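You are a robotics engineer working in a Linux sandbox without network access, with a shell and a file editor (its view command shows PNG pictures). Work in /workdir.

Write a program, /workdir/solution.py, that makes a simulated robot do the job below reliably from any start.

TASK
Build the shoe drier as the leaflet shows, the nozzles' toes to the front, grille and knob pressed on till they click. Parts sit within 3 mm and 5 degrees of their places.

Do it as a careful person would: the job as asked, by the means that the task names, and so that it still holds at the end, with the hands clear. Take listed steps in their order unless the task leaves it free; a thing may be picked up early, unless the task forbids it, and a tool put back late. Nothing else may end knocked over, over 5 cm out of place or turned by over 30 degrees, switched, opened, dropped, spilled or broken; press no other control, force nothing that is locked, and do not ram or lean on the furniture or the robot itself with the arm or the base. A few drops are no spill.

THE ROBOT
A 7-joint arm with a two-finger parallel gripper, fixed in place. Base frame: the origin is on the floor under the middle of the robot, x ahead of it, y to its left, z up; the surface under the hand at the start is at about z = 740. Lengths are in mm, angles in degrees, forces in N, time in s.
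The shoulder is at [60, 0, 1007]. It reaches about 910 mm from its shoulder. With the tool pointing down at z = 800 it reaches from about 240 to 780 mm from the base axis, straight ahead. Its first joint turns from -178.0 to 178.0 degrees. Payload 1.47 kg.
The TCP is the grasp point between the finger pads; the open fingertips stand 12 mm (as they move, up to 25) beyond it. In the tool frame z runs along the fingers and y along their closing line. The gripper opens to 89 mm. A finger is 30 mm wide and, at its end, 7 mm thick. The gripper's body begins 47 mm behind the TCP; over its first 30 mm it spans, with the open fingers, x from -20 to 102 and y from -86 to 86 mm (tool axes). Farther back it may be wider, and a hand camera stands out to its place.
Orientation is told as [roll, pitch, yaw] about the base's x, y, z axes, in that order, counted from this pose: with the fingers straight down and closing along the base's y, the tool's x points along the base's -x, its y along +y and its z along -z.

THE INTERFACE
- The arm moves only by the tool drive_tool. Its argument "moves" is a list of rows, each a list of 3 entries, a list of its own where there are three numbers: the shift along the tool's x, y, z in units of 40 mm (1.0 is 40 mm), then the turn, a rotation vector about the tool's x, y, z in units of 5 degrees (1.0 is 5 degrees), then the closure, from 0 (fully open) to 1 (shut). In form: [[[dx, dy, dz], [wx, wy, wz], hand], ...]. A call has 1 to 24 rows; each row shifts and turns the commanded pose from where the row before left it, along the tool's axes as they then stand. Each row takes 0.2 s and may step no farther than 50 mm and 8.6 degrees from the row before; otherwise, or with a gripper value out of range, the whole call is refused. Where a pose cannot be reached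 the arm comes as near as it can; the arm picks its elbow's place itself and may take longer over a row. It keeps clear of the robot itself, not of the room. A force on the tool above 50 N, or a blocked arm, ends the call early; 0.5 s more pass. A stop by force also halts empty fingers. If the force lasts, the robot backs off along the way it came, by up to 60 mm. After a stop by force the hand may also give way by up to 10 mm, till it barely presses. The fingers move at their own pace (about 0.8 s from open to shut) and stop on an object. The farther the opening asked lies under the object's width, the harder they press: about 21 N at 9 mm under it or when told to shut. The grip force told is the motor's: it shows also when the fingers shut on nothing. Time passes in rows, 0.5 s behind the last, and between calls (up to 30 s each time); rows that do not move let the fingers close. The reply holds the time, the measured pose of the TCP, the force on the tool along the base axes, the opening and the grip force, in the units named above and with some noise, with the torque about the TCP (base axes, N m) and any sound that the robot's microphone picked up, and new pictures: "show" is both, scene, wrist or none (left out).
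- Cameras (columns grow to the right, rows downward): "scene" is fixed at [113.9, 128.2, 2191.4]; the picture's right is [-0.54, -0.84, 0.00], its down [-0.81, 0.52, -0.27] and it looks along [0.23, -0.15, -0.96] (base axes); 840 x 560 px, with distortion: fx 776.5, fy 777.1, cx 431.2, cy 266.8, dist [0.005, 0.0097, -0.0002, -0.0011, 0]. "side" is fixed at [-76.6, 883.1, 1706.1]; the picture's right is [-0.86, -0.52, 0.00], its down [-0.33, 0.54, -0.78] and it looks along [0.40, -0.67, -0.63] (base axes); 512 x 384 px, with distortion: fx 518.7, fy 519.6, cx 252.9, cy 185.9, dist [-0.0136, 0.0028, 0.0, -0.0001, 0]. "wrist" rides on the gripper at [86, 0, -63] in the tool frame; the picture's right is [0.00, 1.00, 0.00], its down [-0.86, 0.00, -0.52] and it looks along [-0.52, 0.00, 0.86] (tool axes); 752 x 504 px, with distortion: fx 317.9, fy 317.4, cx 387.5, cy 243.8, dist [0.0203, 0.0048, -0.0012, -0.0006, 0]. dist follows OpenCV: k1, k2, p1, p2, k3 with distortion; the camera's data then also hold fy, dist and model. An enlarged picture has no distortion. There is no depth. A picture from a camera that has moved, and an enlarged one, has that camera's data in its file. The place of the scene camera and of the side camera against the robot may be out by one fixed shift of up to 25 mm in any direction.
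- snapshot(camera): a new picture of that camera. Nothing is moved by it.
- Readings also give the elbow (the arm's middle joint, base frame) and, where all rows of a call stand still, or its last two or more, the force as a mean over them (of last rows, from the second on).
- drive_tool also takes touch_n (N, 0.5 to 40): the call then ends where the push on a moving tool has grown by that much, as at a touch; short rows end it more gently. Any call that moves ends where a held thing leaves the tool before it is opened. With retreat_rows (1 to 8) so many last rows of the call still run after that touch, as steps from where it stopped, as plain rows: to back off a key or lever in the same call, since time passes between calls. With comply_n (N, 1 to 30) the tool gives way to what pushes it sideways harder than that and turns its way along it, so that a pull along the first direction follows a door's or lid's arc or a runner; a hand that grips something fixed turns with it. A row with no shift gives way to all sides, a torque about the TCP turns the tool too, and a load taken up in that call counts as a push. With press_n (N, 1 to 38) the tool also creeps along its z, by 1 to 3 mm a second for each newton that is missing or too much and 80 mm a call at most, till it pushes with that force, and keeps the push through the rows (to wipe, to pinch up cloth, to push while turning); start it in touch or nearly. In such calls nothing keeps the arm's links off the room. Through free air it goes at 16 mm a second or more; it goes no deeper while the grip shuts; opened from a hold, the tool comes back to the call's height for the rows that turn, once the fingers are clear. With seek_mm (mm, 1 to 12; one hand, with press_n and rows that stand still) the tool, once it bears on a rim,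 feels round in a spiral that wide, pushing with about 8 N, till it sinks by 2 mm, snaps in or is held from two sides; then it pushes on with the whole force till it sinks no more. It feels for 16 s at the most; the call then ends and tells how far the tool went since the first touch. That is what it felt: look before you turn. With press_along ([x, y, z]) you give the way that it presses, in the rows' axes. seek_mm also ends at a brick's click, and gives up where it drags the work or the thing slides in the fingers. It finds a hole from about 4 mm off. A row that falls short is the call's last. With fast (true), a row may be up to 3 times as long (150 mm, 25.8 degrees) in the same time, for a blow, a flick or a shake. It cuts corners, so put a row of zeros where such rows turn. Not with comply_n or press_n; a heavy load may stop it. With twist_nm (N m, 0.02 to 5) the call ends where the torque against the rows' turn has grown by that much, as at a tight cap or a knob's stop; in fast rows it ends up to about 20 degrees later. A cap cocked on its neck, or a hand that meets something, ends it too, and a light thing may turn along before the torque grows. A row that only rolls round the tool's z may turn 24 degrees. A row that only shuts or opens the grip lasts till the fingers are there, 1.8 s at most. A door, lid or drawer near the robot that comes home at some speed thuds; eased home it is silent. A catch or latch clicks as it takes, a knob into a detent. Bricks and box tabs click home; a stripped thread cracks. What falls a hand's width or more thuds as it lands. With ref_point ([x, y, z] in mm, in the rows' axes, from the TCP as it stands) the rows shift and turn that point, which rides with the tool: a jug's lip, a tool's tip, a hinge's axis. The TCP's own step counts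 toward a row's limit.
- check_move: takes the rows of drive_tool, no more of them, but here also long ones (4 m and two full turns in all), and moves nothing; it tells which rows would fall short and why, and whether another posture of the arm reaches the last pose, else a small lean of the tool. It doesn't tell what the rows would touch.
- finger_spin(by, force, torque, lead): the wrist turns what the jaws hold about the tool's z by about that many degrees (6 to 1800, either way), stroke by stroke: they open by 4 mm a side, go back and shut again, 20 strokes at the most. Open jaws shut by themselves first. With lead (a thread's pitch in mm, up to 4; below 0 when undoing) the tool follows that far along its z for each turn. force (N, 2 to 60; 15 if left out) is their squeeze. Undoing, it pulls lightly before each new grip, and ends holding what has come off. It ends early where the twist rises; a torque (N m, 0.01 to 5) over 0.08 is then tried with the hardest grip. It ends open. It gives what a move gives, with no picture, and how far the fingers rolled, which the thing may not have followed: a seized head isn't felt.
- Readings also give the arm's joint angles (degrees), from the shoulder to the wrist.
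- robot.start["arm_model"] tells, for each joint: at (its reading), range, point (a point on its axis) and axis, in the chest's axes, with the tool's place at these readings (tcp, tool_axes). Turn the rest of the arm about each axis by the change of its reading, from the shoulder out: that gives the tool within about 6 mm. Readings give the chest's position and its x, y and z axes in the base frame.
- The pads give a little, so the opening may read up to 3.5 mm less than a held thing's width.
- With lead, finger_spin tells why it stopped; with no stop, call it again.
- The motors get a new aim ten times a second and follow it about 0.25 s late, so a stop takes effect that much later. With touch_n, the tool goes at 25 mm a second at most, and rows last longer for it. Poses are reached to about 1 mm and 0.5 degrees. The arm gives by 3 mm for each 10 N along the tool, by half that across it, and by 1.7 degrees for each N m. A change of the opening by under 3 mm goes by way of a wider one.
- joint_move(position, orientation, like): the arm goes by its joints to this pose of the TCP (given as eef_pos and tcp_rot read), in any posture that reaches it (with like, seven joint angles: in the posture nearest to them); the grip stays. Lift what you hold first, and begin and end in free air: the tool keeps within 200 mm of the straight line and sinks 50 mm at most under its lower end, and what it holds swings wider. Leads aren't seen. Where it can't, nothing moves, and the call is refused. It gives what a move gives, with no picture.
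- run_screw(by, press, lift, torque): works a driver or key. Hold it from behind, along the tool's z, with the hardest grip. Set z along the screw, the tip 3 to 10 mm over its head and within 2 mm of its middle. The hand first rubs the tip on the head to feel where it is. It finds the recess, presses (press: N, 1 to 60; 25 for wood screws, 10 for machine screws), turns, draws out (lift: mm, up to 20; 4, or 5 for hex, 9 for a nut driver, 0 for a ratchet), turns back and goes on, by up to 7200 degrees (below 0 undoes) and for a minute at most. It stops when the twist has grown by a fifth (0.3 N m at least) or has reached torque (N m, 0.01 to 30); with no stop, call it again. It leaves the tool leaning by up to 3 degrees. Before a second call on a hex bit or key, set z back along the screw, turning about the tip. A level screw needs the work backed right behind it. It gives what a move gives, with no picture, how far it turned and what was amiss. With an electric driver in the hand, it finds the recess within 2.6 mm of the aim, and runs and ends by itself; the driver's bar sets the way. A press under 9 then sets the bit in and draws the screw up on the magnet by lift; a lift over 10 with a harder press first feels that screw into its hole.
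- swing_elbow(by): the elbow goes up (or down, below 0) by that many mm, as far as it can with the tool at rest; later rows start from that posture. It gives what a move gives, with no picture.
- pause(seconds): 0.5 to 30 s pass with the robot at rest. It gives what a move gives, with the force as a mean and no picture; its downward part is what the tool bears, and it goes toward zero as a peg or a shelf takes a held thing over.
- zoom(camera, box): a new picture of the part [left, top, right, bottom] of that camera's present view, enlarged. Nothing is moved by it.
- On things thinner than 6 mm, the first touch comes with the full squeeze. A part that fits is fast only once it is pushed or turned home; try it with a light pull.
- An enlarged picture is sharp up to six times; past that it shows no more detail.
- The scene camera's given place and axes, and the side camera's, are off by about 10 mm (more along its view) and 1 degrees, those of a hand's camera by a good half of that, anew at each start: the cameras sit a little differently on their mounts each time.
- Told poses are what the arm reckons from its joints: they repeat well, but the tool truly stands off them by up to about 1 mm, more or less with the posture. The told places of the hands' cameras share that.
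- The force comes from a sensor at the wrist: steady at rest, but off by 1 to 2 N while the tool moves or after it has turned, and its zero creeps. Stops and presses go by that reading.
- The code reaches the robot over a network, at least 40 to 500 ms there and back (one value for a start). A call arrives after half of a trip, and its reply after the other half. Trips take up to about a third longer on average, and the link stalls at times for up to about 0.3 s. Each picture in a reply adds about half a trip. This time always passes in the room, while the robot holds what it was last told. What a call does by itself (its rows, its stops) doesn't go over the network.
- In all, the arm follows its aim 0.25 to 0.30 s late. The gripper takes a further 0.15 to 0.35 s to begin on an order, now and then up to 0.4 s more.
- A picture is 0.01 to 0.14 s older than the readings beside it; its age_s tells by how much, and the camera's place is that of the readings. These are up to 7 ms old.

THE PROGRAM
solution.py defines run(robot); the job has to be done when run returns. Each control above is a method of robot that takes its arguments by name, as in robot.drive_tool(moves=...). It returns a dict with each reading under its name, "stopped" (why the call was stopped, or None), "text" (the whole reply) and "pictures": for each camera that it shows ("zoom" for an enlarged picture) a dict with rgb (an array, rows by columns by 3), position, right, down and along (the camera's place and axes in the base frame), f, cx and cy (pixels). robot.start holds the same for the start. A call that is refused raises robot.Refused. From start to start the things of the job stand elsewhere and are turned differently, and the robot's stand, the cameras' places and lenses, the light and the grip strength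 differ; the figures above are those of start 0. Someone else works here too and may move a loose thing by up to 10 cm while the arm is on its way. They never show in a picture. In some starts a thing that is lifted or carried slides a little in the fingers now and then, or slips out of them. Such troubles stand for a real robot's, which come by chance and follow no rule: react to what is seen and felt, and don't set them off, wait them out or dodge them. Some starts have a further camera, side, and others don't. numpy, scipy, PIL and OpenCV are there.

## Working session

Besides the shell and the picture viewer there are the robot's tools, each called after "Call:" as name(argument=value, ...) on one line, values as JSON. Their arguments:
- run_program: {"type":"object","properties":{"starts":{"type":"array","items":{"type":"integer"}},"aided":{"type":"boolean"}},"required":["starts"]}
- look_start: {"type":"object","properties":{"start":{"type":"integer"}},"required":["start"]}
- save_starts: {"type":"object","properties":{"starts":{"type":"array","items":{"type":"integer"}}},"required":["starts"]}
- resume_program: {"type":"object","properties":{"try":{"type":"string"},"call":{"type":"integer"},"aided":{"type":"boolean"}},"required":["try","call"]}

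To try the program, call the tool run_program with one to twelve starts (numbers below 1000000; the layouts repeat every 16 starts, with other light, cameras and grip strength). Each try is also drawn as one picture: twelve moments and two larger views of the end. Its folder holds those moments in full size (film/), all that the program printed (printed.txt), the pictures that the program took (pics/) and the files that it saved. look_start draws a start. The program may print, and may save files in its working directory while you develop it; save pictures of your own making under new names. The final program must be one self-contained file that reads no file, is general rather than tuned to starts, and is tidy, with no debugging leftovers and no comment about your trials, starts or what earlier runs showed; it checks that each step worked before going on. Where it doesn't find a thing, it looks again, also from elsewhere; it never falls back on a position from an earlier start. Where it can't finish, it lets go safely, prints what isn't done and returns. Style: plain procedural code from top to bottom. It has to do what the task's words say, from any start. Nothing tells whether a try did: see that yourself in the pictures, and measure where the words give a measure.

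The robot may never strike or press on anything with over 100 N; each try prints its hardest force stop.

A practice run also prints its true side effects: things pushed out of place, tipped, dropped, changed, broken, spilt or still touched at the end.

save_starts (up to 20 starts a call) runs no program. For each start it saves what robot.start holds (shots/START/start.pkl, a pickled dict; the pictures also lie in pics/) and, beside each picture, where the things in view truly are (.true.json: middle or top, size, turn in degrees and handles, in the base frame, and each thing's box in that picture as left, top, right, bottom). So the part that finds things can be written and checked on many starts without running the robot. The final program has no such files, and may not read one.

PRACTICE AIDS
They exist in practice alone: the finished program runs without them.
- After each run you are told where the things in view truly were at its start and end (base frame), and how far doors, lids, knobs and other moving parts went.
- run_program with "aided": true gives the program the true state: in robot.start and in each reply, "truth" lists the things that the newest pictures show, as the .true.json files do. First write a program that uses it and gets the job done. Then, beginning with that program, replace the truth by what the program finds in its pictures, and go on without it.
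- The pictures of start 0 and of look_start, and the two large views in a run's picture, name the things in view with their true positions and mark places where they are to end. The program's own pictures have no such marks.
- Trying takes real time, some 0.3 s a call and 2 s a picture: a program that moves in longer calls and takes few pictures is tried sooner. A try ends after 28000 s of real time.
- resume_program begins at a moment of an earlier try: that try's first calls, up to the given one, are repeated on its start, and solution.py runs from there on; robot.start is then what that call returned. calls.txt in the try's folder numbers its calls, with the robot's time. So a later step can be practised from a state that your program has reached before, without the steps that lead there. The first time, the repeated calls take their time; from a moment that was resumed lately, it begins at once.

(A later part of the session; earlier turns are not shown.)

```bash
cd /workdir; cat src/e_find.py src/f_plan.py; cat dev/tail.py
```

```text
# ---------------------------------------------------------------- finding the loose parts

KIT = {"knob": 1, "cartridge": 2, "riser": 2, "collar": 4, "filter": 1, "air tube": 4, "grille": 1, "nozzle": 4}

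# The least turn about its z after which a part looks the same; the others are round.
PERIODS = {"filter": 180, "grille": 180, "nozzle": 360}
TWO_ENDED = ("collar", "air tube")


def ranked(pairs):
    """Pairs of a score and a pose, the best first."""
    return sorted(pairs, key=lambda pair: -pair[0])


def coloured(kind, view, pixels):
    return view["colours"][kind][pixel_index(view, pixels)]


def colour_match(kind, pose, views, others=()):
    points, hits = apply(pose, SKINS[kind]), [np.zeros(0)]
    for view in views:
        pixels = project(view, points)
        keep = in_picture(view, pixels) & ~hidden(in_the_way(kind, pose, view, others), points, view["pose"][:3, 3])
        hits.append(coloured(kind, view, pixels[keep]))
    hits = np.concatenate(hits)
    return hits.sum() / max(len(hits), 1)


def likeness(kind, pose, views, others=()):
    """How well the views bear out a part at this pose, from 0 to 1."""
    share, count = edge_match(kind, pose, views, others)
    # Colour is no guide in a single view, nor for the grille, which shows what is under it.
    if len(views) > 1 and kind != "grille":
        share *= min(colour_match(kind, pose, views, others) / 0.55, 1)
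    return share * min(count / 30, 1)


def tilts_of(kind, stance):
    """Turns that bring a part into a stance: standing, lying, or leaning on something at any angle."""
    if stance == "standing":
        return [np.eye(4)]
    if stance == "leaning":
        return [turn("zx", (side, slope)) for slope in range(25, 90 if kind in TWO_ENDED else 180, 25)
                for side in np.arange(0, PERIODS.get(kind, 1), 28 / np.sin(np.radians(slope)))]
    if kind == "nozzle":
        # It rests on either side, rolled a little by the weight of its toe, or on its ribs.
        return [swing(np.array(up), UP) for up in ((0.18, -1, -0.04), (0.18, 1, -0.04), (0.4, 0, -0.92))]
    return ([turn("x", 90)] + [turn("y", 90)] * (kind in PERIODS)
            + [turn("x", 180)] * (kind not in (*TWO_ENDED, "cartridge")))


def attitudes(kind, stance, step):
    """Poses of a part in a stance, with its middle over the origin and its lowest point level with it."""
    poses = []
    for tilt in tilts_of(kind, stance):
        pose = tilt @ shift(0, 0, -HEIGHTS[kind] / 2)
        pose = shift(0, 0, -apply(pose, SKINS[kind])[:, 2].min()) @ pose
        period = PERIODS.get(kind, 1) if abs(tilt[2, 2]) > 0.99 else 360
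        if kind in TWO_ENDED and stance == "lying":
            period = 180
        poses += [turn("z", yaw) @ pose for yaw in range(0, period, step)]
    return poses


def on_ground(cell, spots):
    """The points of the table, the mat or the base's lid at these places on the bench."""
    points = apply(cell["bench"], np.insert(spots, 2, -10, axis=-1))
    for frame, body in ((cell["bench"], MAT), (cell["base"], SHAPES["base"][0])):
        body, = placed(frame, [body])
        over = (np.abs(local(body, points)) < body["half"])[..., :2].all(-1)
        points[over, 2] = body["pose"][2, 3] + body["half"][2]
    return points


def best_views(views, point, others, count):
    """The nearest views in which the space round the point is in sight."""
    probes = point + np.array([[0, 0, 20], [25, 0, 20], [-25, 0, 20], [0, 25, 20], [0, -25, 20], [0, 0, 70]])
    costs = []
    for view in views:
        eye = view["pose"][:3, 3]
        seen = in_picture(view, project(view, probes)) & ~hidden(view["fingers"] + others, probes, eye)
        costs.append(norm(eye - point) + 600 * (1 - seen.mean()) if seen.mean() > 0.4 else np.inf)
    return [views[i] for i in np.argsort(costs)[:count] if np.isfinite(costs[i])]


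def tiles_in(cell, views):
    """The bench in squares: for each, points on the ground and the views that show it best."""
    tiles, square = [], grid(*[np.arange(-22, 23, 4)] * 2).reshape(-1, 2)
    for spot in grid(range(-235, 250, 48), range(-552, 553, 48)).reshape(-1, 2):
        points = on_ground(cell, spot + square)
        seen = best_views(views, points.mean(0), placed(cell["base"], SHAPES["base"][:1]), 3)
        if len(seen) > 1:
            tiles.append((points, seen))
    return tiles


def guesses(kind, poses, tiles, count):
    """The likeliest few of the poses, each at its best place, for every tile that shows the part's colour."""
    found = []
    for points, views in tiles:
        middle, scored = points.mean(0), []
        for pose in poses:
            sample = apply(pose, SKINS[kind][::len(SKINS[kind]) // 16])
            tint = np.mean([coloured(kind, view, project(view, points[:, None] + sample)) for view in views], (0, 2))
            if tint.max() < 0.2:
                break
            places, scores = points[tint > 0.4], []
            if len(places):
                for view in views:
                    edges, _, normals = visible_edges(kind, shift(*middle) @ pose, view)
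                    gaps = edge_gaps(view, project(view, places[:, None] - middle + edges), normals)
                    scores.append(1 / (1 + (gaps / (2.5 * pixels_per_mm(view, middle))) ** 2))
                scores = np.hstack(scores + [np.zeros((len(places), 5))]).mean(1)
                scores *= np.minimum(tint[tint > 0.4] + 0.3, 1)
                scored.append((scores.max(), shift(*places[scores.argmax()]) @ pose))
        found += ranked(scored)[:count]
    return [pose for score, pose in ranked(found) if score > 0.4]


def fitted(kind, pose, views, others, reach=3):
    """The best fit near a resting pose, with its likeness: level, or leaning if that is clearly better."""
    best = -1, pose
    for lean in (0, 14, 10, 5):
        spread = reach, reach, 0.3 * lean, lean, lean, 8
        fit = refine(kind, search(kind, best[1], views, spread, others=others), views, spread, others=others)
        score = likeness(kind, fit, views, others) - 0.06 * (lean > 0) - 0.06 * (fit[2, 2] < -0.5)
        if score > best[0]:
            best = score, fit
        if best[0] > 0.8:
            break
    return best


def overlaps(cell, kind, pose):
    """Whether a part at this pose would share its room with something known."""
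    filled = [dict(body, bore=0) for part in cell["parts"] for body in placed(part["pose"], SHAPES[part["kind"]])]
    points = apply(pose, SKINS[kind])
    behind = placed(cell["bench"] @ cell["leaflet"], [block((0, 305), (-205, 205), (-200, 0))])
    return ((distance(filled, points, 5) < 1) | (distance(obstacles(cell) + behind, points, 5) < -4)).mean() > 0.12


def missing(cell, kind):
    return KIT[kind] - sum(part["kind"] == kind for part in cell["parts"])


def empty_seats(cell):
    return sorted(set(range(len(SEATS))) - {part["place"] for part in cell["parts"]})


def find_in_seat(cell, views):
    """Add a part that was lost from sight at the next seat, if it is in there after all."""
    for place in empty_seats(cell)[:1]:
        kind, pose = SEATS[place]["kind"], cell["base"] @ SEATS[place]["pose"]
        if missing(cell, kind):
            near, others = best_views(views, middle_of(kind, pose), [], 4), obstacles(cell)
            fits = [fitted(kind, pose @ turn("z", yaw), near, others, 2) for yaw in range(0, PERIODS.get(kind, 1), 20)]
            score, pose = ranked(fits)[0]
            trace("in seat", kind, score)
            if score > 0.55:
                cell["parts"].append({"kind": kind, "pose": pose, "place": None})


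def stray_tiles(cell, kind, views):
    """The few places that show the part's colour where no known part accounts for it, as tiles with depth."""
    points = on_ground(cell, grid(range(-260, 270, 6), range(-580, 581, 6)).reshape(-1, 2))
    points = np.concatenate([points + height * UP for height in (12, 26, 40)])
    points = points[distance(obstacles(cell), points, 6) > 5]
    seen, tinted = np.zeros((2, len(points)))
    for view in views:
        known = np.zeros(view["image"].shape[:2], np.uint8)
        outlines = [apply(part["pose"], SKINS[part["kind"]]) for part in cell["parts"]]
        for outline in outlines + [skin([body], 30) for body in view["fingers"]]:
            if local(view, outline)[:, 2].min() > 5:
                cv2.fillConvexPoly(known, cv2.convexHull(np.int32(project(view, outline))), 1)
        pixels = project(view, points)
        free = in_picture(view, pixels) & (cv2.dilate(known, np.ones((5, 5)))[pixel_index(view, pixels)] == 0)
        free &= ~hidden(placed(cell["base"], SHAPES["base"][:1]), points, view["pose"][:3, 3])
        seen += free
        tinted += free & coloured(kind, view, pixels)
    points, tiles = points[(tinted > 1) & (tinted > 0.7 * seen)], []
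    while len(points) > 5 and len(tiles) < 4:
        blob = points[max(KDTree(points).query_ball_point(points, 35), key=len)].mean(0)
        points = points[norm(points - blob, axis=1) > 45]
        square = on_ground(cell, apply(inv(cell["bench"]), blob)[:2] + grid(*[range(-20, 21, 5)] * 2).reshape(-1, 2))
        tiles.append((np.concatenate([square + height * UP for height in (0, 8, 16, 24)]),
                      best_views(views, square.mean(0), obstacles(cell), 3)))
        trace("stray", kind, blob, len(points), len(tiles[-1][1]))
    return [tile for tile in tiles if len(tile[1]) > 1]


def find_parts(cell, views):
    """Add the parts that are not known yet, as far as the views show them."""
    tiles, fits = tiles_in(cell, views), {kind: [] for kind in KIT}
    for stance, enough in (("standing", 0.68), ("lying", 0.6), ("leaning", 0.5)):
        for kind in KIT:
            if not missing(cell, kind):
                continue
            others, tried = obstacles(cell), []
            if stance == "leaning":
                starts = guesses(kind, attitudes(kind, stance, 24), stray_tiles(cell, kind, views), 4)
            else:
                starts = guesses(kind, attitudes(kind, stance, 15), tiles, 1)
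            for pose in starts:
                middle = middle_of(kind, pose)
                if stance == "leaning" or (len(tried) < missing(cell, kind) + 4 and not overlaps(cell, kind, pose)
                                           and all(norm(middle - other) > 12 for other in tried)):
                    tried.append(middle)
                    fits[kind].append(fitted(kind, pose, best_views(views, middle, [], 4), others))
            for score, pose in ranked(fits[kind]):
                trace("fit", kind, stance, round(score, 2), overlaps(cell, kind, pose), middle_of(kind, pose), pose[2, :3])
                if score > enough and missing(cell, kind) and not overlaps(cell, kind, pose):
                    cell["parts"].append({"kind": kind, "pose": pose, "place": None})


def find_leaflet(cell, views):
    """Fit the leaflet behind the mat: pale just inside its outline and not just outside."""
    inside = [(8, y, 0) for y in range(-200, 201, 40)] + [(x, y, 0) for x in range(10, 100, 20) for y in (-205, 205)]
    outside = np.array(inside) + [(-12, 0, 0) if x == 8 else (0, 10 * np.sign(y), 0) for x, y, _ in inside]
    poses = np.array([shift(x, y, -10) @ lean for lean in [turn("yz", (-58, yaw)) for yaw in range(-8, 9)]
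                      for x in range(135, 190, 4) for y in range(-160, 161, 4)])
    points, scores = swept(cell["bench"] @ poses, np.vstack([inside, outside])), 0
    for view in views:
        pixels = project(view, points)
        scores += (coloured("leaflet", view, pixels) & in_picture(view, pixels)) @ np.repeat([1, -1], len(inside))
    cell["leaflet"] = poses[scores.argmax()]


# ---------------------------------------------------------------- choosing grasps

MARGIN = 12     # the fingers open this much wider than the part
LIFT = 60       # length of the straight way to and from a grasp
CELL, EXTENT = 2, np.array([[-420, -760], [520, 760]])

# How high over a part's foot the fingers' lowest corner may be, the better one first.
FINGER_HEIGHTS = {"filter": (7.5, 4), "grille": (6, 10), "cartridge": (19, 26), "knob": (3.5, 2.5),
                  "collar": (3, 5.5), "air tube": (55, 40), "riser": (36, 22), "nozzle": (20, 25)}

# A fallen part can be held from end to end; a nozzle also across its neck, from heel to toe or by the toe alone.
# For each such hold: its frame, its width, the step between its yaws and its flaw.
SIDE_HOLDS = {kind: [(turn("z", side) @ shift(0, 0, HEIGHTS[kind] / 2) @ turn("y", 90), round(HEIGHTS[kind]), 180, 4)
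                     for side in range(0, 360 if kind in PERIODS else 1, 90)] for kind in KIT}
SIDE_HOLDS["nozzle"] = ([(shift(0, 0, 11) @ turn("x", 180), 36, 30, 1), (HEAD @ shift(0, 0, -2), 75, 180, 3)]
                        + [(frame @ turn("zx", (90, side)), width, 180, 4) for side in (-90, 90)
                           for frame, width in ((shift(-6, 0, 31.5), 63), (HEAD @ shift(22, 0, 0), 25))])


def pinch(width, pitch, beyond):
    """A tool pose with the origin between the pads, whose corners go no more than `beyond` past it along x."""
    short = max(12 * np.sin(np.radians(abs(pitch))) + 15.5 * np.cos(np.radians(pitch)) - beyond, 0)
    return (POINTING_DOWN @ shift(-np.sign(pitch) * short, 0, 0) @ turn("y", pitch)
            @ shift(0, 0, 12 - fingertip(width)))


def upright_holds(kind, pitch):
    """The ways to hold a part from its top or its foot: tool pose, width, family and flaw of each."""
    period, sizes, holds = PERIODS.get(kind, 15), np.ptp(skin(SHAPES[kind], 1), axis=0).round(), []
    yaws = range(0, 360, period // 2 if kind in PERIODS else period)
    for yaw, rank, over in itertools.product(yaws, (0, 1), (False, True)):
        width, depth = sizes[:2] if yaw % 180 else sizes[1::-1]
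        height = (FINGER_HEIGHTS[kind][rank] + 12 * np.cos(np.radians(pitch))
                  + 15.5 * np.sin(np.radians(abs(pitch))))
        frame = shift(0, 0, HEIGHTS[kind] - height if over else height) @ turn("zx", (yaw, 180 * over))
        family = yaw % period, pitch, rank, over and kind not in TWO_ENDED
        if kind != "nozzle":
            # With a steep pitch the fingers stay short of the part's far side, on which it may be lying.
            beyond = min(depth / 2 - 2.7, 10 if sizes[2] > 40 else 30) if abs(pitch) > 30 else 30
            holds.append((frame @ pinch(width, pitch, beyond), width, family, rank + (width > depth)))
        elif not over:
            # The pads bear on both neck and head, best with the camera at the heel, where it sees the plug.
            holds.append((shift(-9, 0, 0) @ frame @ pinch(36, pitch, 30), 36, family, rank + 2 * (yaw != 0)))
    return holds


def fallen_holds(kind, pitch):
    """Further ways to hold a part that has fallen over, as far as they keep the fingers out of it."""
    holds = [(frame @ turn("z", yaw) @ pinch(width, pitch, 8.5), width, (yaw, pitch, 2 + rank, False), flaw)
             for rank, (frame, width, step, flaw) in enumerate(SIDE_HOLDS[kind]) for yaw in range(90, 450, step)]
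    points = skin(SHAPES[kind], 4)
    return [hold for hold in holds if distance(placed(hold[0], finger_solids(hold[1])), points, 1).min() > -2.5]


def grasps_of(kind):
    """Tool poses in a part's frame. Those of one family hold the part alike."""
    pitches = [0] + [side * pitch for pitch in (12, 24, 35, 45, 55, 70, 90) for side in (-1, 1)]
    holds = [hold for pitch in pitches for hold in upright_holds(kind, pitch) + fallen_holds(kind, pitch)]
    poses, widths, families, flaws = map(np.array, zip(*holds))
    return {"poses": poses, "widths": widths, "flaws": flaws + np.abs(families[:, 1]) / 45,
            "families": np.unique(families, axis=0, return_inverse=True)[1].ravel()}


GRASPS = {kind: grasps_of(kind) for kind in KIT}


def squared(kind, pose):
    """The pose of a round part, turned about its axis till its y is level."""
    if kind in PERIODS:
        return pose
    return pose @ turn("z", heading(pose[2, :3] + 0.03 * pose[0, :3]))


def backed(tools, length):
    """Tool poses drawn back upward, along the pads."""
    tools = np.array(tools)
    tools[..., :3, 3] += length * unit(UP - tools[..., 2:3, 1] * tools[..., :3, 1])
    return tools


def skyline(cell, but):
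    """Maps of the height of all that is on the bench, widened by 4, 6, 10 and 16 mm."""
    floor = grid(*[range(low, high, CELL) for low, high in EXTENT.T], [-20])[:, :, 0]
    heights = np.full(floor.shape[:2], -10, np.float32)
    for body in placed(inv(cell["bench"]), obstacles(cell, but)):
        middle, extent = body["pose"][:2, 3] - EXTENT[0], np.abs(body["pose"][:2, :3]) @ body["half"]
        window = tuple(slice(max(int(low / CELL), 0), max(int(high / CELL) + 2, 0))
                       for low, high in zip(middle - extent, middle + extent))
        first, last = crossing(body, floor[window], floor[window] + 1000 * UP)
        heights[window] = np.maximum(heights[window], np.where(last > first, 1000 * last - 20, -10))
    return [cv2.dilate(heights, cv2.getStructuringElement(cv2.MORPH_ELLIPSE, (size, size)))
            for size in (5, 7, 11, 17)]


def efforts(cell, maps, tools, widths):
    """What each tool pose costs in lean, twist and closeness to things; infinite where it won't do."""
    lean = np.degrees(np.arccos(np.clip(-tools[:, 2, 2], -1, 1)))
    cost = np.full(len(tools), np.inf)
    for width in set(widths):
        index = np.flatnonzero((widths == width) & (lean < 60) & (np.abs(tools[:, 2, 1]) < 0.5))
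        if not len(index):
            continue
        joints, free = postures(cell, tools[index])
        free &= postures(cell, backed(tools[index], LIFT))[1]
        free &= distance(obstacles(cell), arm_balls(cell, joints), 70).min(1) > 60
        shut, wide = finger_solids(width), finger_solids(min(width + MARGIN, FULL_WIDTH))
        tips, rest = skin(shut[::5] + wide[::5], 5), skin(wide[1:5] + wide[6:] + body_solids(), 9)
        closeness = np.zeros(len(index))
        for points, clearance, least in ((tips, 1.2, 0), (rest, 5, 1)):
            points = np.hstack([swept(inv(cell["bench"]) @ backed(tools[index], back), points)
                                for back in (0, LIFT / 2)])
            i, j = np.moveaxis(np.clip((points[..., :2] - EXTENT[0]) / CELL + 0.5, 0,
                                       np.array(maps[0].shape) - 1).astype(int), -1, 0)
            hits = [(points[..., 2] - clearance < heights[i, j]).any(1) for heights in maps[least:]]
            free &= ~hits[0]
            closeness += np.sum(hits, 0)
        strain = (joints[:, 6] / 110) ** 2 + (joints[:, 4] / 60) ** 2 + (lean[index] / 35) ** 2
        cost[index] = np.where(free, strain + 0.7 * closeness, np.inf)
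    return cost


def grasp_efforts(cell, maps, kind, pose):
    grasps = GRASPS[kind]
    return efforts(cell, maps, squared(kind, pose) @ grasps["poses"], grasps["widths"]) + grasps["flaws"] / 2


def transfer(kind, here, there):
    """For each grasp, the cost of taking a part with it at one pose and leaving it at another."""
    families = GRASPS[kind]["families"]
    least = np.full(families.max() + 1, np.inf)
    np.minimum.at(least, families, there)
    return here + least[families]


def free_spots(cell, part):
    """A few roomy places on the mat, within easy reach."""
    points = apply(cell["bench"], grid(range(-160, 61, 10), range(-360, 361, 10), [10]).reshape(-1, 3))
    room = distance([body for body in obstacles(cell, [part]) if body["pose"][2, 3] > cell["bench"][2, 3]], points, 110)
    merit, spots = np.where(room > 45, room - 0.15 * np.abs(norm(points[:, :2], axis=1) - 560), -np.inf), []
    while len(spots) < 3 and np.isfinite(merit.max()):
        spots.append(points[merit.argmax()] - 10 * UP)
        merit[norm(points - spots[-1], axis=1) < 120] = -np.inf
    return spots


def way_stations(cell, part, stance):
    """Poses in which the part can be set down for a while."""
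    kind, others = part["kind"], obstacles(cell, [part])
    poses = [shift(*spot) @ turn("z", heading(spot)) @ pose
             for spot in free_spots(cell, part) for pose in attitudes(kind, stance, 45)]
    return [pose for pose in poses if distance(others, apply(pose, SKINS[kind]) + 12 * UP, 15).min() > 10]


def plan(cell, part, goal, stops, but=()):
    """The cost, the first grasp and the first resting pose of the best way to the goal, by so many stops at most."""
    kind, maps = part["kind"], skyline(cell, [part, *but])
    here = grasp_efforts(cell, maps, kind, part["pose"])
    for tool in cell["failed"]:
        here += 2 * close(tool, squared(kind, part["pose"]) @ GRASPS[kind]["poses"], 25, 35)
    poses = [goal]
    if stops and np.isfinite(here.min()):
        poses += way_stations(cell, part, "standing") + (way_stations(cell, part, "lying") if stops > 1 else [])
    there = [grasp_efforts(cell, maps, kind, pose) for pose in poses]
    to_go = [0] + [np.inf] * (len(poses) - 1)
    for _ in range(stops):
        onward = np.min([cost + rest for cost, rest in zip(there, to_go)], axis=0)
        to_go = [0] + [transfer(kind, cost, onward).min() + 3 for cost in there[1:]]
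    costs = np.array([transfer(kind, here, cost) + rest for cost, rest in zip(there, to_go)])
    station, grasp = np.unravel_index(costs.argmin(), costs.shape)
    return {"cost": costs.min(), "part": part, "grasp": grasp, "station": poses[station] if station else None}


def best_plan(cell, parts, goal):
    """The best way to bring one of the parts to the goal; if none is free, a way to clear a neighbour off it."""
    for stops in (0, 1, 3):
        plans = [way for way in (plan(cell, part, goal, stops) for part in parts) if np.isfinite(way["cost"])]
        if plans:
            # A tube that lies needs the arm low, so it goes before the drier has grown.
            return min(plans, key=lambda way: (way["part"]["kind"] != "air tube" or way["part"]["pose"][2, 2] > 0.5,
                                               way["cost"]))
    for count, part in itertools.product((1, 2, 3, 5), parts):
        neighbours = sorted((other for other in cell["parts"] if other is not part and other["place"] is None),
                            key=lambda other: norm(other["pose"][:3, 3] - part["pose"][:3, 3]))[:count]
        if neighbours and np.isfinite(plan(cell, part, goal, 3, neighbours)["cost"]):
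            for stance in ("standing", "lying"):
                for pose in way_stations(cell, neighbours[-1], stance):
                    if norm(pose[:3, 3] - part["pose"][:3, 3]) > 200:
                        way = plan(cell, neighbours[-1], pose, 0)
                        if np.isfinite(way["cost"]):
                            return dict(way, station=pose)
    return None


# ---- development aids
import pickle as _pickle, time as _time
np.set_printoptions(precision=2, suppress=True, linewidth=200)
_S = {"n": 0, "calls": 0, "t": 0}
def _fmt(a):
    if isinstance(a, (float, np.floating)): return f"{a:.2f}"
    if isinstance(a, (list, tuple)): return "[" + " ".join(_fmt(x) for x in a) + "]"
    return str(a)
def trace(*a):
    s = f"{_S['calls']:3d} {_S['t']:6.1f} " + " ".join(_fmt(x) for x in a)
    open("log.txt", "a").write(s + "\n")
def shot(view, items, others=()):
    im = np.clip(view['image'][:, :, ::-1], 0, 255).astype(np.uint8).copy()
    for kind, pose in items:
        _, px, n = visible_edges(kind, pose, view, list(view['fingers']) + list(others))
        for p, g in zip(px, edge_gaps(view, px, n)):
            cv2.circle(im, tuple(np.round(p * 16).astype(int).tolist()), 16, (0, 255, 0) if g < 1.6 else (0, 0, 255), -1, cv2.LINE_AA, 4)
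    _S["n"] += 1
    name = f"s{_S['n']:03d}.jpg"; cv2.imwrite(name, im)
    return name
class _Spy:
    def __init__(self, robot): self._r = robot; self.start = robot.start; self.Refused = robot.Refused
    def __getattr__(self, name):
        f = getattr(self._r, name)
        def call(**k):
            r = f(**k); _S["calls"] += 1; _S["t"] = r.get("time", _S["t"])
            o = {a: b for a, b in k.items() if a != "moves"}
            open("replies.txt", "a").write(f"--- {_S['calls']} {name} rows={len(k.get('moves', []))} {o}\n{r['text']}\n")
            if r.get("stopped") and "as much as was asked" not in r["stopped"]: trace("STOPPED", r["stopped"])
            extra = [l for l in r["text"].splitlines() if "sound" in l.lower() or "heard" in l.lower()]
            if extra: trace("SOUND", extra)
            if name == "zoom" and "cell" in _S:
                _pickle.dump({a: b for a, b in _S["cell"].items() if a != "robot"}, open(f"c{_S['calls']:03d}.pkl", "wb"))
            return r
        return call
_run, _new_cell = run, new_cell
def new_cell(robot):
    _S["cell"] = _new_cell(robot); return _S["cell"]
def run(robot):
    _run(_Spy(robot)); trace("END cpu", _time.process_time())
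```

Call:
run_program(starts=[49,51,52,54,55,56,58,59,62,63,64,66])

```text
start 49: the program ran to its end; ended at 885 s after 546 calls; force stops 0; side effects: none; picture: runs/019_start49/film.png
truly, at the start (base frame, mm): drip collar middle [430.0, 537.0, 748.0], turned -139.0 degrees; air tube middle [587.0, 504.0, 792.0], turned 149.0 degrees; nozzle middle [350.0, -125.0, 784.0], turned -90.0 degrees; drip collar middle [298.0, 443.0, 758.0], turned 67.0 degrees; air tube middle [313.0, 371.0, 792.0], turned -3.0 degrees; nozzle middle [350.0, -235.0, 784.0], turned -90.0 degrees; drip collar middle [572.0, 434.0, 758.0], turned -2.0 degrees; air tube middle [406.0, 433.0, 792.0], turned -33.0 degrees; riser tube middle [463.0, -326.0, 772.0], turned -169.0 degrees; nozzle middle [465.0, -125.0, 784.0], turned -90.0 degrees; drip collar middle [646.0, 396.0, 754.0], turned 13.0 degrees; air tube middle [345.0, 531.0, 782.0], turned -103.0 degrees; riser tube middle [589.0, -105.0, 782.0], turned -89.0 degrees; nozzle middle [465.0, -235.0, 784.0], turned -90.0 degrees; charcoal cartridge middle [281.0, -134.0, 772.0], turned -170.0 degrees; charcoal cartridge middle [285.0, -175.0, 772.0], turned 27.0 degrees
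truly, at the end (base frame, mm): drip collar middle [457.0, -10.0, 803.0], turned 101.0 degrees; air tube middle [458.0, -10.0, 845.0], turned 119.0 degrees; nozzle middle [447.0, -10.0, 906.0], turned -90.0 degrees; drip collar middle [548.0, 210.0, 803.0], turned -24.0 degrees; air tube middle [547.0, -11.0, 845.0], turned -64.0 degrees; nozzle middle [536.0, -10.0, 956.0], turned -90.0 degrees; drip collar middle [548.0, -10.0, 803.0], turned -107.0 degrees; air tube middle [457.0, 211.0, 845.0], turned -48.0 degrees; riser tube middle [547.0, -11.0, 905.0], turned -125.0 degrees; nozzle middle [446.0, 211.0, 906.0], turned -91.0 degrees; drip collar middle [457.0, 211.0, 803.0], turned -111.0 degrees; air tube middle [547.0, 210.0, 845.0], turned -133.0 degrees; riser tube middle [548.0, 211.0, 905.0], turned -44.0 degrees; nozzle middle [536.0, 210.0, 956.0], turned -90.0 degrees; charcoal cartridge middle [466.0, 55.0, 817.0], turned -155.0 degrees; charcoal cartridge middle [467.0, 146.0, 817.0], turned 132.0 degrees
The shoe drier is built.

start 51: the program ran to its end; ended at 883 s after 573 calls; force stops 0; side effects: none; picture: runs/019_start51/film.png
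truly, at the start (base frame, mm): drip collar middle [329.0, 401.0, 758.0], turned -158.0 degrees; air tube middle [372.0, 506.0, 782.0], turned 157.0 degrees; nozzle middle [400.0, -175.0, 784.0], turned -90.0 degrees; drip collar middle [363.0, 319.0, 758.0], turned 169.0 degrees; air tube middle [610.0, 243.0, 792.0], turned -5.0 degrees; nozzle middle [386.0, -268.0, 783.0], turned 117.0 degrees; drip collar middle [420.0, 421.0, 758.0], turned 58.0 degrees; air tube middle [469.0, 497.0, 782.0], turned -122.0 degrees; riser tube middle [612.0, -192.0, 782.0], turned -2.0 degrees; nozzle middle [515.0, -175.0, 784.0], turned -90.0 degrees; drip collar middle [589.0, 500.0, 748.0], turned 171.0 degrees; air tube middle [627.0, 382.0, 792.0], turned -168.0 degrees; riser tube middle [388.0, -430.0, 758.0], turned 176.0 degrees; nozzle middle [515.0, -285.0, 784.0], turned -90.0 degrees; charcoal cartridge middle [532.0, -224.0, 772.0], turned -156.0 degrees; charcoal cartridge middle [336.0, 151.0, 772.0], turned -178.0 degrees
truly, at the end (base frame, mm): drip collar middle [598.0, -60.0, 803.0], turned 157.0 degrees; air tube middle [597.0, 160.0, 845.0], turned 113.0 degrees; nozzle middle [496.0, -60.0, 906.0], turned -89.0 degrees; drip collar middle [597.0, 160.0, 803.0], turned 157.0 degrees; air tube middle [507.0, -60.0, 845.0], turned -35.0 degrees; nozzle middle [585.0, -61.0, 956.0], turned -90.0 degrees; drip collar middle [506.0, 160.0, 803.0], turned 118.0 degrees; air tube middle [507.0, 160.0, 845.0], turned -151.0 degrees; riser tube middle [597.0, 161.0, 905.0], turned 29.0 degrees; nozzle middle [496.0, 161.0, 906.0], turned -91.0 degrees; drip collar middle [507.0, -59.0, 803.0], turned 37.0 degrees; air tube middle [597.0, -60.0, 845.0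], turned 162.0 degrees; riser tube middle [597.0, -61.0, 905.0], turned 78.0 degrees; nozzle middle [585.0, 160.0, 956.0], turned -89.0 degrees; charcoal cartridge middle [516.0, 4.0, 817.0], turned -81.0 degrees; charcoal cartridge middle [515.0, 96.0, 817.0], turned 166.0 degrees
The shoe drier is built.

start 52: the program ran to its end; ended at 787 s after 569 calls; force stops 0; side effects: none; picture: runs/019_start52/film.png
truly, at the start (base frame, mm): drip collar middle [41.0, 443.0, 758.0], turned -134.0 degrees; air tube middle [197.0, 766.0, 758.0], turned -139.0 degrees; nozzle middle [477.0, 88.0, 784.0], turned -45.0 degrees; drip collar middle [59.0, 611.0, 748.0], turned -53.0 degrees; air tube middle [112.0, 415.0, 792.0], turned -133.0 degrees; nozzle middle [555.0, 11.0, 784.0], turned -45.0 degrees; drip collar middle [-18.0, 494.0, 755.0], turned -74.0 degrees; air tube middle [292.0, 639.0, 792.0], turned 121.0 degrees; riser tube middle [619.0, 216.0, 782.0], turned 16.0 degrees; nozzle middle [559.0, 170.0, 784.0], turned -45.0 degrees; drip collar middle [204.0, 518.0, 758.0], turned -136.0 degrees; air tube middle [308.0, 511.0, 792.0], turned 151.0 degrees; riser tube middle [609.0, -32.0, 782.0], turned -13.0 degrees; nozzle middle [636.0, 92.0, 784.0], turned -45.0 degrees; charcoal cartridge middle [410.0, 139.0, 772.0], turned 64.0 degrees; charcoal cartridge middle [457.0, 158.0, 772.0], turned 35.0 degrees
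truly, at the end (base frame, mm): drip collar middle [536.0, 308.0, 803.0], turned 136.0 degrees; air tube middle [379.0, 465.0, 845.0], turned -134.0 degrees; nozzle middle [464.0, 238.0, 906.0], turned -46.0 degrees; drip collar middle [472.0, 245.0, 803.0], turned -172.0 degrees; air tube middle [316.0, 401.0, 845.0], turned -163.0 degrees; nozzle middle [528.0, 301.0, 956.0], turned -44.0 degrees; drip collar middle [317.0, 402.0, 803.0], turned 164.0 degrees; air tube middle [536.0, 309.0, 845.0], turned 75.0 degrees; riser tube middle [536.0, 310.0, 905.0], turned 30.0 degrees; nozzle middle [309.0, 393.0, 906.0], turned -44.0 degrees; drip collar middle [381.0, 465.0, 803.0], turned -151.0 degrees; air tube middle [472.0, 246.0, 845.0], turned 76.0 degrees; riser tube middle [380.0, 464.0, 905.0], turned 46.0 degrees; nozzle middle [372.0, 456.0, 956.0], turned -46.0 degrees; charcoal cartridge middle [368.0, 362.0, 817.0], turned 93.0 degrees; charcoal cartridge middle [432.0, 297.0, 817.0], turned 20.0 degrees
The shoe drier is built.

start 54: the program ran to its end; ended at 892 s after 579 calls; force stops 0; side effects: none; picture: runs/019_start54/film.png
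truly, at the start (base frame, mm): drip collar middle [328.0, 421.0, 758.0], turned 146.0 degrees; air tube middle [651.0, 254.0, 792.0], turned 101.0 degrees; nozzle middle [400.0, -175.0, 784.0], turned -90.0 degrees; drip collar middle [644.0, 343.0, 758.0], turned 25.0 degrees; air tube middle [378.0, 506.0, 782.0], turned 46.0 degrees; nozzle middle [387.0, -282.0, 784.0], turned 67.0 degrees; drip collar middle [485.0, 447.0, 758.0], turned -67.0 degrees; air tube middle [571.0, 273.0, 792.0], turned 77.0 degrees; riser tube middle [425.0, -352.0, 782.0], turned -154.0 degrees; nozzle middle [515.0, -175.0, 784.0], turned -90.0 degrees; drip collar middle [520.0, 353.0, 758.0], turned -97.0 degrees; air tube middle [620.0, 485.0, 782.0], turned 140.0 degrees; riser tube middle [478.0, -426.0, 758.0], turned 176.0 degrees; nozzle middle [515.0, -285.0, 784.0], turned -90.0 degrees; charcoal cartridge middle [346.0, -109.0, 772.0], turned -116.0 degrees; charcoal cartridge middle [433.0, -54.0, 772.0], turned 121.0 degrees
truly, at the end (base frame, mm): drip collar middle [507.0, -60.0, 803.0], turned 177.0 degrees; air tube middle [507.0, 160.0, 845.0], turned 86.0 degrees; nozzle middle [495.0, -59.0, 906.0], turned -90.0 degrees; drip collar middle [598.0, -60.0, 803.0], turned -64.0 degrees; air tube middle [598.0, -60.0, 845.0], turned -14.0 degrees; nozzle middle [587.0, -61.0, 956.0], turned -88.0 degrees; drip collar middle [597.0, 161.0, 803.0], turned -96.0 degrees; air tube middle [597.0, 160.0, 845.0], turned 62.0 degrees; riser tube middle [597.0, 159.0, 905.0], turned -93.0 degrees; nozzle middle [496.0, 160.0, 906.0], turned -90.0 degrees; drip collar middle [507.0, 160.0, 803.0], turned -81.0 degrees; air tube middle [507.0, -59.0, 845.0], turned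 123.0 degrees; riser tube middle [598.0, -61.0, 905.0], turned -42.0 degrees; nozzle middle [586.0, 159.0, 956.0], turned -91.0 degrees; charcoal cartridge middle [515.0, 97.0, 817.0], turned -87.0 degrees; charcoal cartridge middle [517.0, 4.0, 817.0], turned 122.0 degrees
The shoe drier is built.

start 55: the program ran to its end; ended at 1048 s after 594 calls; force stops 0; side effects: none; picture: runs/019_start55/film.png
truly, at the start (base frame, mm): drip collar middle [454.0, 503.0, 748.0], turned -114.0 degrees; air tube middle [568.0, 483.0, 782.0], turned 58.0 degrees; nozzle middle [500.0, -175.0, 784.0], turned -90.0 degrees; drip collar middle [744.0, 266.0, 758.0], turned -114.0 degrees; air tube middle [633.0, 349.0, 792.0], turned 5.0 degrees; nozzle middle [485.0, -276.0, 784.0], turned 124.0 degrees; drip collar middle [565.0, 410.0, 758.0], turned -90.0 degrees; air tube middle [476.0, 246.0, 792.0], turned -151.0 degrees; riser tube middle [839.0, -293.0, 758.0], turned 80.0 degrees; nozzle middle [615.0, -175.0, 784.0], turned -90.0 degrees; drip collar middle [730.0, 421.0, 758.0], turned 8.0 degrees; air tube middle [662.0, 486.0, 782.0], turned 106.0 degrees; riser tube middle [609.0, -343.0, 782.0], turned -91.0 degrees; nozzle middle [615.0, -285.0, 784.0], turned -90.0 degrees; charcoal cartridge middle [614.0, 267.0, 772.0], turned -6.0 degrees; charcoal cartridge middle [444.0, 49.0, 772.0], turned 109.0 degrees
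truly, at the end (base frame, mm): drip collar middle [698.0, 160.0, 803.0], turned -175.0 degrees; air tube middle [698.0, -60.0, 845.0], turned 13.0 degrees; nozzle middle [596.0, -60.0, 906.0], turned -90.0 degrees; drip collar middle [607.0, 161.0, 803.0], turned -79.0 degrees; air tube middle [607.0, 161.0, 845.0], turned -11.0 degrees; nozzle middle [686.0, -61.0, 956.0], turned -89.0 degrees; drip collar middle [698.0, -60.0, 803.0], turned 142.0 degrees; air tube middle [698.0, 160.0, 845.0], turned -166.0 degrees; riser tube middle [698.0, -60.0, 905.0], turned 121.0 degrees; nozzle middle [596.0, 160.0, 906.0], turned -91.0 degrees; drip collar middle [608.0, -60.0, 803.0], turned -6.0 degrees; air tube middle [608.0, -60.0, 845.0], turned 67.0 degrees; riser tube middle [698.0, 160.0, 905.0], turned -1.0 degrees; nozzle middle [686.0, 160.0, 956.0], turned -91.0 degrees; charcoal cartridge middle [616.0, 97.0, 817.0], turned -21.0 degrees; charcoal cartridge middle [616.0, 4.0, 817.0], turned 107.0 degrees
The shoe drier is built.

start 56: the program ran to its end; ended at 782 s after 540 calls; force stops 0; side effects: none; picture: runs/019_start56/film.png
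truly, at the start (base frame, mm): drip collar middle [397.0, 494.0, 748.0], turned 75.0 degrees; air tube middle [470.0, 414.0, 792.0], turned 1.0 degrees; nozzle middle [400.0, -175.0, 784.0], turned -90.0 degrees; drip collar middle [370.0, 381.0, 758.0], turned -57.0 degrees; air tube middle [634.0, 251.0, 792.0], turned -83.0 degrees; nozzle middle [400.0, -285.0, 784.0], turned -90.0 degrees; drip collar middle [499.0, 499.0, 748.0], turned 61.0 degrees; air tube middle [652.0, 375.0, 792.0], turned 158.0 degrees; riser tube middle [516.0, -341.0, 782.0], turned -154.0 degrees; nozzle middle [515.0, -175.0, 784.0], turned -90.0 degrees; drip collar middle [612.0, 492.0, 748.0], turned -118.0 degrees; air tube middle [657.0, 305.0, 792.0], turned 85.0 degrees; riser tube middle [624.0, -272.0, 782.0], turned 9.0 degrees; nozzle middle [515.0, -285.0, 784.0], turned -90.0 degrees; charcoal cartridge middle [338.0, -235.0, 772.0], turned -91.0 degrees; charcoal cartridge middle [429.0, -118.0, 772.0], turned 34.0 degrees
truly, at the end (base frame, mm): drip collar middle [598.0, -60.0, 803.0], turned -30.0 degrees; air tube middle [598.0, 160.0, 845.0], turned -29.0 degrees; nozzle middle [495.0, -60.0, 906.0], turned -89.0 degrees; drip collar middle [597.0, 161.0, 803.0], turned -101.0 degrees; air tube middle [507.0, -60.0, 845.0], turned -113.0 degrees; nozzle middle [585.0, -60.0, 956.0], turned -90.0 degrees; drip collar middle [507.0, 161.0, 803.0], turned 31.0 degrees; air tube middle [598.0, -60.0, 845.0], turned 113.0 degrees; riser tube middle [597.0, -59.0, 905.0], turned -78.0 degrees; nozzle middle [495.0, 161.0, 906.0], turned -90.0 degrees; drip collar middle [508.0, -60.0, 803.0], turned -178.0 degrees; air tube middle [507.0, 161.0, 845.0], turned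 55.0 degrees; riser tube middle [597.0, 160.0, 905.0], turned 54.0 degrees; nozzle middle [584.0, 160.0, 956.0], turned -90.0 degrees; charcoal cartridge middle [517.0, 96.0, 817.0], turned -1.0 degrees; charcoal cartridge middle [517.0, 4.0, 817.0], turned -11.0 degrees
The shoe drier is built.

start 58: the program ran to its end; ended at 784 s after 548 calls; force stops 0; side effects: none; picture: runs/019_start58/film.png
truly, at the start (base frame, mm): drip collar middle [642.0, 318.0, 758.0], turned -172.0 degrees; air tube middle [379.0, 373.0, 792.0], turned -72.0 degrees; nozzle middle [400.0, -225.0, 784.0], turned -90.0 degrees; drip collar middle [339.0, 282.0, 758.0], turned -69.0 degrees; air tube middle [720.0, 246.0, 782.0], turned 178.0 degrees; nozzle middle [400.0, -335.0, 784.0], turned -90.0 degrees; drip collar middle [401.0, 444.0, 748.0], turned 27.0 degrees; air tube middle [330.0, -7.0, 792.0], turned -178.0 degrees; riser tube middle [460.0, -475.0, 758.0], turned 173.0 degrees; nozzle middle [515.0, -225.0, 784.0], turned -90.0 degrees; drip collar middle [545.0, 254.0, 758.0], turned -114.0 degrees; air tube middle [629.0, 186.0, 792.0], turned -111.0 degrees; riser tube middle [670.0, -383.0, 782.0], turned 159.0 degrees; nozzle middle [515.0, -335.0, 784.0], turned -90.0 degrees; charcoal cartridge middle [309.0, -88.0, 762.0], turned 34.0 degrees; charcoal cartridge middle [442.0, -275.0, 772.0], turned 104.0 degrees
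truly, at the end (base frame, mm): drip collar middle [597.0, 111.0, 803.0], turned 173.0 degrees; air tube middle [507.0, 111.0, 845.0], turned -102.0 degrees; nozzle middle [496.0, -109.0, 906.0], turned -90.0 degrees; drip collar middle [507.0, 111.0, 803.0], turned -39.0 degrees; air tube middle [508.0, -110.0, 845.0], turned 73.0 degrees; nozzle middle [585.0, -110.0, 956.0], turned -89.0 degrees; drip collar middle [508.0, -110.0, 803.0], turned -124.0 degrees; air tube middle [597.0, 111.0, 845.0], turned -162.0 degrees; riser tube middle [596.0, -110.0, 905.0], turned -48.0 degrees; nozzle middle [495.0, 111.0, 906.0], turned -90.0 degrees; drip collar middle [598.0, -110.0, 803.0], turned -159.0 degrees; air tube middle [596.0, -109.0, 845.0], turned -141.0 degrees; riser tube middle [597.0, 111.0, 905.0], turned -156.0 degrees; nozzle middle [585.0, 110.0, 956.0], turned -90.0 degrees; charcoal cartridge middle [515.0, 47.0, 817.0], turned 94.0 degrees; charcoal cartridge middle [515.0, -45.0, 817.0], turned 173.0 degrees
The shoe drier is built.

start 59: the program ran to its end; ended at 795 s after 545 calls; force stops 0; side effects: none; picture: runs/019_start59/film.png
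truly, at the start (base frame, mm): drip collar middle [448.0, 487.0, 748.0], turned -22.0 degrees; air tube middle [438.0, 344.0, 792.0], turned -174.0 degrees; nozzle middle [400.0, -175.0, 784.0], turned -90.0 degrees; drip collar middle [353.0, 384.0, 758.0], turned -54.0 degrees; air tube middle [359.0, 530.0, 757.0], turned 176.0 degrees; nozzle middle [400.0, -285.0, 784.0], turned -90.0 degrees; drip collar middle [351.0, 241.0, 758.0], turned -102.0 degrees; air tube middle [554.0, 339.0, 792.0], turned -180.0 degrees; riser tube middle [399.0, -100.0, 782.0], turned -159.0 degrees; nozzle middle [498.0, -180.0, 783.0], turned 129.0 degrees; drip collar middle [623.0, 390.0, 758.0], turned -158.0 degrees; air tube middle [545.0, 522.0, 758.0], turned 177.0 degrees; riser tube middle [660.0, -334.0, 782.0], turned 145.0 degrees; nozzle middle [515.0, -285.0, 784.0], turned -90.0 degrees; charcoal cartridge middle [315.0, -18.0, 762.0], turned -49.0 degrees; charcoal cartridge middle [711.0, -201.0, 762.0], turned 86.0 degrees
truly, at the end (base frame, mm): drip collar middle [507.0, -59.0, 803.0], turned -67.0 degrees; air tube middle [507.0, 160.0, 845.0], turned 155.0 degrees; nozzle middle [495.0, 161.0, 906.0], turned -90.0 degrees; drip collar middle [598.0, -59.0, 803.0], turned -99.0 degrees; air tube middle [597.0, 160.0, 845.0], turned -178.0 degrees; nozzle middle [586.0, 159.0, 956.0], turned -90.0 degrees; drip collar middle [507.0, 160.0, 803.0], turned -57.0 degrees; air tube middle [508.0, -60.0, 845.0], turned 150.0 degrees; riser tube middle [596.0, -60.0, 905.0], turned -143.0 degrees; nozzle middle [583.0, -60.0, 956.0], turned -90.0 degrees; drip collar middle [597.0, 160.0, 803.0], turned -158.0 degrees; air tube middle [596.0, -60.0,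 845.0], turned 134.0 degrees; riser tube middle [598.0, 160.0, 905.0], turned -170.0 degrees; nozzle middle [495.0, -60.0, 906.0], turned -89.0 degrees; charcoal cartridge middle [516.0, 4.0, 817.0], turned -49.0 degrees; charcoal cartridge middle [516.0, 96.0, 817.0], turned 115.0 degrees
The shoe drier is built.

start 62: the program ran to its end; ended at 1062 s after 577 calls; force stops 0; side effects: none; picture: runs/019_start62/film.png
truly, at the start (base frame, mm): drip collar middle [393.0, 365.0, 757.0], turned 176.0 degrees; air tube middle [628.0, 221.0, 792.0], turned 179.0 degrees; nozzle middle [400.0, -275.0, 784.0], turned -90.0 degrees; drip collar middle [322.0, 240.0, 757.0], turned -20.0 degrees; air tube middle [525.0, 224.0, 792.0], turned 119.0 degrees; nozzle middle [400.0, -385.0, 784.0], turned -90.0 degrees; drip collar middle [643.0, 332.0, 758.0], turned -115.0 degrees; air tube middle [521.0, 405.0, 757.0], turned 0.0 degrees; riser tube middle [641.0, -423.0, 782.0], turned -8.0 degrees; nozzle middle [515.0, -275.0, 784.0], turned -90.0 degrees; drip collar middle [607.0, 148.0, 758.0], turned 109.0 degrees; air tube middle [328.0, 102.0, 792.0], turned 84.0 degrees; riser tube middle [707.0, -350.0, 772.0], turned -114.0 degrees; nozzle middle [515.0, -385.0, 784.0], turned -90.0 degrees; charcoal cartridge middle [443.0, 151.0, 772.0], turned -76.0 degrees; charcoal cartridge middle [430.0, -332.0, 772.0], turned -162.0 degrees
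truly, at the end (base frame, mm): drip collar middle [597.0, -160.0, 803.0], turned 51.0 degrees; air tube middle [507.0, -160.0, 845.0], turned 149.0 degrees; nozzle middle [495.0, -161.0, 906.0], turned -89.0 degrees; drip collar middle [507.0, 60.0, 803.0], turned 10.0 degrees; air tube middle [597.0, -160.0, 845.0], turned 74.0 degrees; nozzle middle [586.0, -159.0, 956.0], turned -90.0 degrees; drip collar middle [598.0, 61.0, 803.0], turned -130.0 degrees; air tube middle [596.0, 60.0, 845.0], turned 28.0 degrees; riser tube middle [597.0, -159.0, 905.0], turned 7.0 degrees; nozzle middle [495.0, 61.0, 906.0], turned -90.0 degrees; drip collar middle [507.0, -160.0, 803.0], turned -26.0 degrees; air tube middle [507.0, 61.0, 845.0], turned 70.0 degrees; riser tube middle [597.0, 60.0, 905.0], turned -84.0 degrees; nozzle middle [585.0, 60.0, 956.0], turned -90.0 degrees; charcoal cartridge middle [516.0, -4.0, 817.0], turned -91.0 degrees; charcoal cartridge middle [516.0, -95.0, 817.0], turned -88.0 degrees
The shoe drier is built.

start 63: the program ran to its end; ended at 1165 s after 650 calls; force stops 0; side effects: none; picture: runs/019_start63/film.png
truly, at the start (base frame, mm): drip collar middle [432.0, 444.0, 758.0], turned 24.0 degrees; air tube middle [716.0, 510.0, 757.0], turned -4.0 degrees; nozzle middle [450.0, -175.0, 784.0], turned -90.0 degrees; drip collar middle [624.0, 376.0, 758.0], turned -2.0 degrees; air tube middle [555.0, 307.0, 792.0], turned -171.0 degrees; nozzle middle [450.0, -285.0, 784.0], turned -90.0 degrees; drip collar middle [745.0, 321.0, 754.0], turned 84.0 degrees; air tube middle [461.0, 338.0, 792.0], turned 96.0 degrees; riser tube middle [707.0, -197.0, 782.0], turned -119.0 degrees; nozzle middle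 [565.0, -175.0, 784.0], turned -90.0 degrees; drip collar middle [526.0, 415.0, 758.0], turned 18.0 degrees; air tube middle [633.0, 307.0, 792.0], turned 116.0 degrees; riser tube middle [703.0, -264.0, 782.0], turned 125.0 degrees; nozzle middle [565.0, -285.0, 784.0], turned -90.0 degrees; charcoal cartridge middle [383.0, -291.0, 772.0], turned 44.0 degrees; charcoal cartridge middle [407.0, -129.0, 772.0], turned -9.0 degrees
truly, at the end (base frame, mm): drip collar middle [648.0, -60.0, 803.0], turned -36.0 degrees; air tube middle [647.0, 161.0, 845.0], turned -44.0 degrees; nozzle middle [546.0, -60.0, 906.0], turned -89.0 degrees; drip collar middle [557.0, 160.0, 803.0], turned -1.0 degrees; air tube middle [647.0, -60.0, 845.0], turned 158.0 degrees; nozzle middle [636.0, 161.0, 956.0], turned -90.0 degrees; drip collar middle [557.0, -60.0, 803.0], turned -21.0 degrees; air tube middle [557.0, -61.0, 845.0], turned 51.0 degrees; riser tube middle [647.0, -61.0, 905.0], turned -104.0 degrees; nozzle middle [546.0, 161.0, 906.0], turned -91.0 degrees; drip collar middle [647.0, 160.0, 803.0], turned 18.0 degrees; air tube middle [557.0, 160.0, 845.0], turned 98.0 degrees; riser tube middle [648.0, 161.0, 905.0], turned -153.0 degrees; nozzle middle [581.0, 42.0, 817.0], turned 163.0 degrees; charcoal cartridge middle [566.0, 5.0, 817.0], turned 47.0 degrees; charcoal cartridge middle [566.0, 96.0, 817.0], turned 61.0 degrees
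Not done, still to be fitted: nozzle

start 64: the program ran to its end; ended at 817 s after 547 calls; force stops 0; side effects: none; picture: runs/019_start64/film.png
truly, at the start (base frame, mm): drip collar middle [733.0, 285.0, 756.0], turned 9.0 degrees; air tube middle [576.0, 411.0, 757.0], turned -1.0 degrees; nozzle middle [450.0, -275.0, 784.0], turned -90.0 degrees; drip collar middle [418.0, 317.0, 758.0], turned -79.0 degrees; air tube middle [505.0, 394.0, 782.0], turned -96.0 degrees; nozzle middle [450.0, -385.0, 784.0], turned -90.0 degrees; drip collar middle [666.0, 383.0, 753.0], turned -148.0 degrees; air tube middle [602.0, 203.0, 792.0], turned 100.0 degrees; riser tube middle [710.0, -290.0, 782.0], turned -137.0 degrees; nozzle middle [565.0, -275.0, 784.0], turned -90.0 degrees; drip collar middle [522.0, 177.0, 758.0], turned -14.0 degrees; air tube middle [417.0, 244.0, 792.0], turned 149.0 degrees; riser tube middle [440.0, -483.0, 772.0], turned 128.0 degrees; nozzle middle [565.0, -385.0, 784.0], turned -90.0 degrees; charcoal cartridge middle [358.0, -288.0, 762.0], turned -28.0 degrees; charcoal cartridge middle [456.0, -102.0, 772.0], turned 51.0 degrees
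truly, at the end (base frame, mm): drip collar middle [557.0, -160.0, 803.0], turned -81.0 degrees; air tube middle [647.0, 60.0, 845.0], turned -104.0 degrees; nozzle middle [546.0, -160.0, 906.0], turned -91.0 degrees; drip collar middle [648.0, 60.0, 803.0], turned -139.0 degrees; air tube middle [647.0, -160.0, 845.0], turned -156.0 degrees; nozzle middle [634.0, -161.0, 956.0], turned -91.0 degrees; drip collar middle [557.0, 61.0, 803.0], turned 102.0 degrees; air tube middle [558.0, -160.0, 845.0], turned 66.0 degrees; riser tube middle [647.0, -161.0, 905.0], turned -121.0 degrees; nozzle middle [546.0, 60.0, 906.0], turned -91.0 degrees; drip collar middle [648.0, -160.0, 803.0], turned -90.0 degrees; air tube middle [557.0, 60.0, 845.0], turned 113.0 degrees; riser tube middle [648.0, 60.0, 905.0], turned 172.0 degrees; nozzle middle [636.0, 60.0, 956.0], turned -90.0 degrees; charcoal cartridge middle [566.0, -96.0, 817.0], turned -13.0 degrees; charcoal cartridge middle [566.0, -3.0, 817.0], turned 63.0 degrees
The shoe drier is built.

start 66: the program ran to its end; ended at 1053 s after 671 calls; force stops 0; side effects: none; picture: runs/019_start66/film.png
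truly, at the start (base frame, mm): drip collar middle [474.0, 485.0, 758.0], turned -168.0 degrees; air tube middle [735.0, 315.0, 792.0], turned -158.0 degrees; nozzle middle [479.0, -113.0, 783.0], turned 152.0 degrees; drip collar middle [622.0, 550.0, 748.0], turned -143.0 degrees; air tube middle [552.0, 296.0, 792.0], turned 80.0 degrees; nozzle middle [500.0, -235.0, 784.0], turned -90.0 degrees; drip collar middle [725.0, 480.0, 758.0], turned -115.0 degrees; air tube middle [655.0, 296.0, 792.0], turned -92.0 degrees; riser tube middle [722.0, -149.0, 782.0], turned -21.0 degrees; nozzle middle [572.0, -143.0, 769.0], turned 153.0 degrees; drip collar middle [553.0, 392.0, 758.0], turned 160.0 degrees; air tube middle [429.0, 359.0, 792.0], turned 158.0 degrees; riser tube middle [458.0, -303.0, 782.0], turned -57.0 degrees; nozzle middle [615.0, -235.0, 784.0], turned -90.0 degrees; charcoal cartridge middle [769.0, 89.0, 772.0], turned -95.0 degrees; charcoal cartridge middle [454.0, 0.0, 772.0], turned -33.0 degrees
truly, at the end (base frame, mm): drip collar middle [697.0, 210.0, 803.0], turned -168.0 degrees; air tube middle [607.0, -9.0, 845.0], turned 171.0 degrees; nozzle middle [685.0, 211.0, 956.0], turned -90.0 degrees; drip collar middle [607.0, 211.0, 803.0], turned 111.0 degrees; air tube middle [697.0, -9.0, 845.0], turned 49.0 degrees; nozzle middle [594.0, -9.0, 906.0], turned -91.0 degrees; drip collar middle [608.0, -10.0, 803.0], turned 20.0 degrees; air tube middle [608.0, 210.0, 845.0], turned -106.0 degrees; riser tube middle [696.0, 210.0, 905.0], turned 84.0 degrees; nozzle middle [684.0, -10.0, 956.0], turned -93.0 degrees; drip collar middle [698.0, -10.0, 803.0], turned 70.0 degrees; air tube middle [697.0, 211.0, 845.0], turned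 128.0 degrees; riser tube middle [696.0, -10.0, 905.0], turned -27.0 degrees; nozzle middle [596.0, 211.0, 906.0], turned -91.0 degrees; charcoal cartridge middle [617.0, 54.0, 817.0], turned -95.0 degrees; charcoal cartridge middle [616.0, 147.0, 817.0], turned -18.0 degrees
The shoe drier is built.
```

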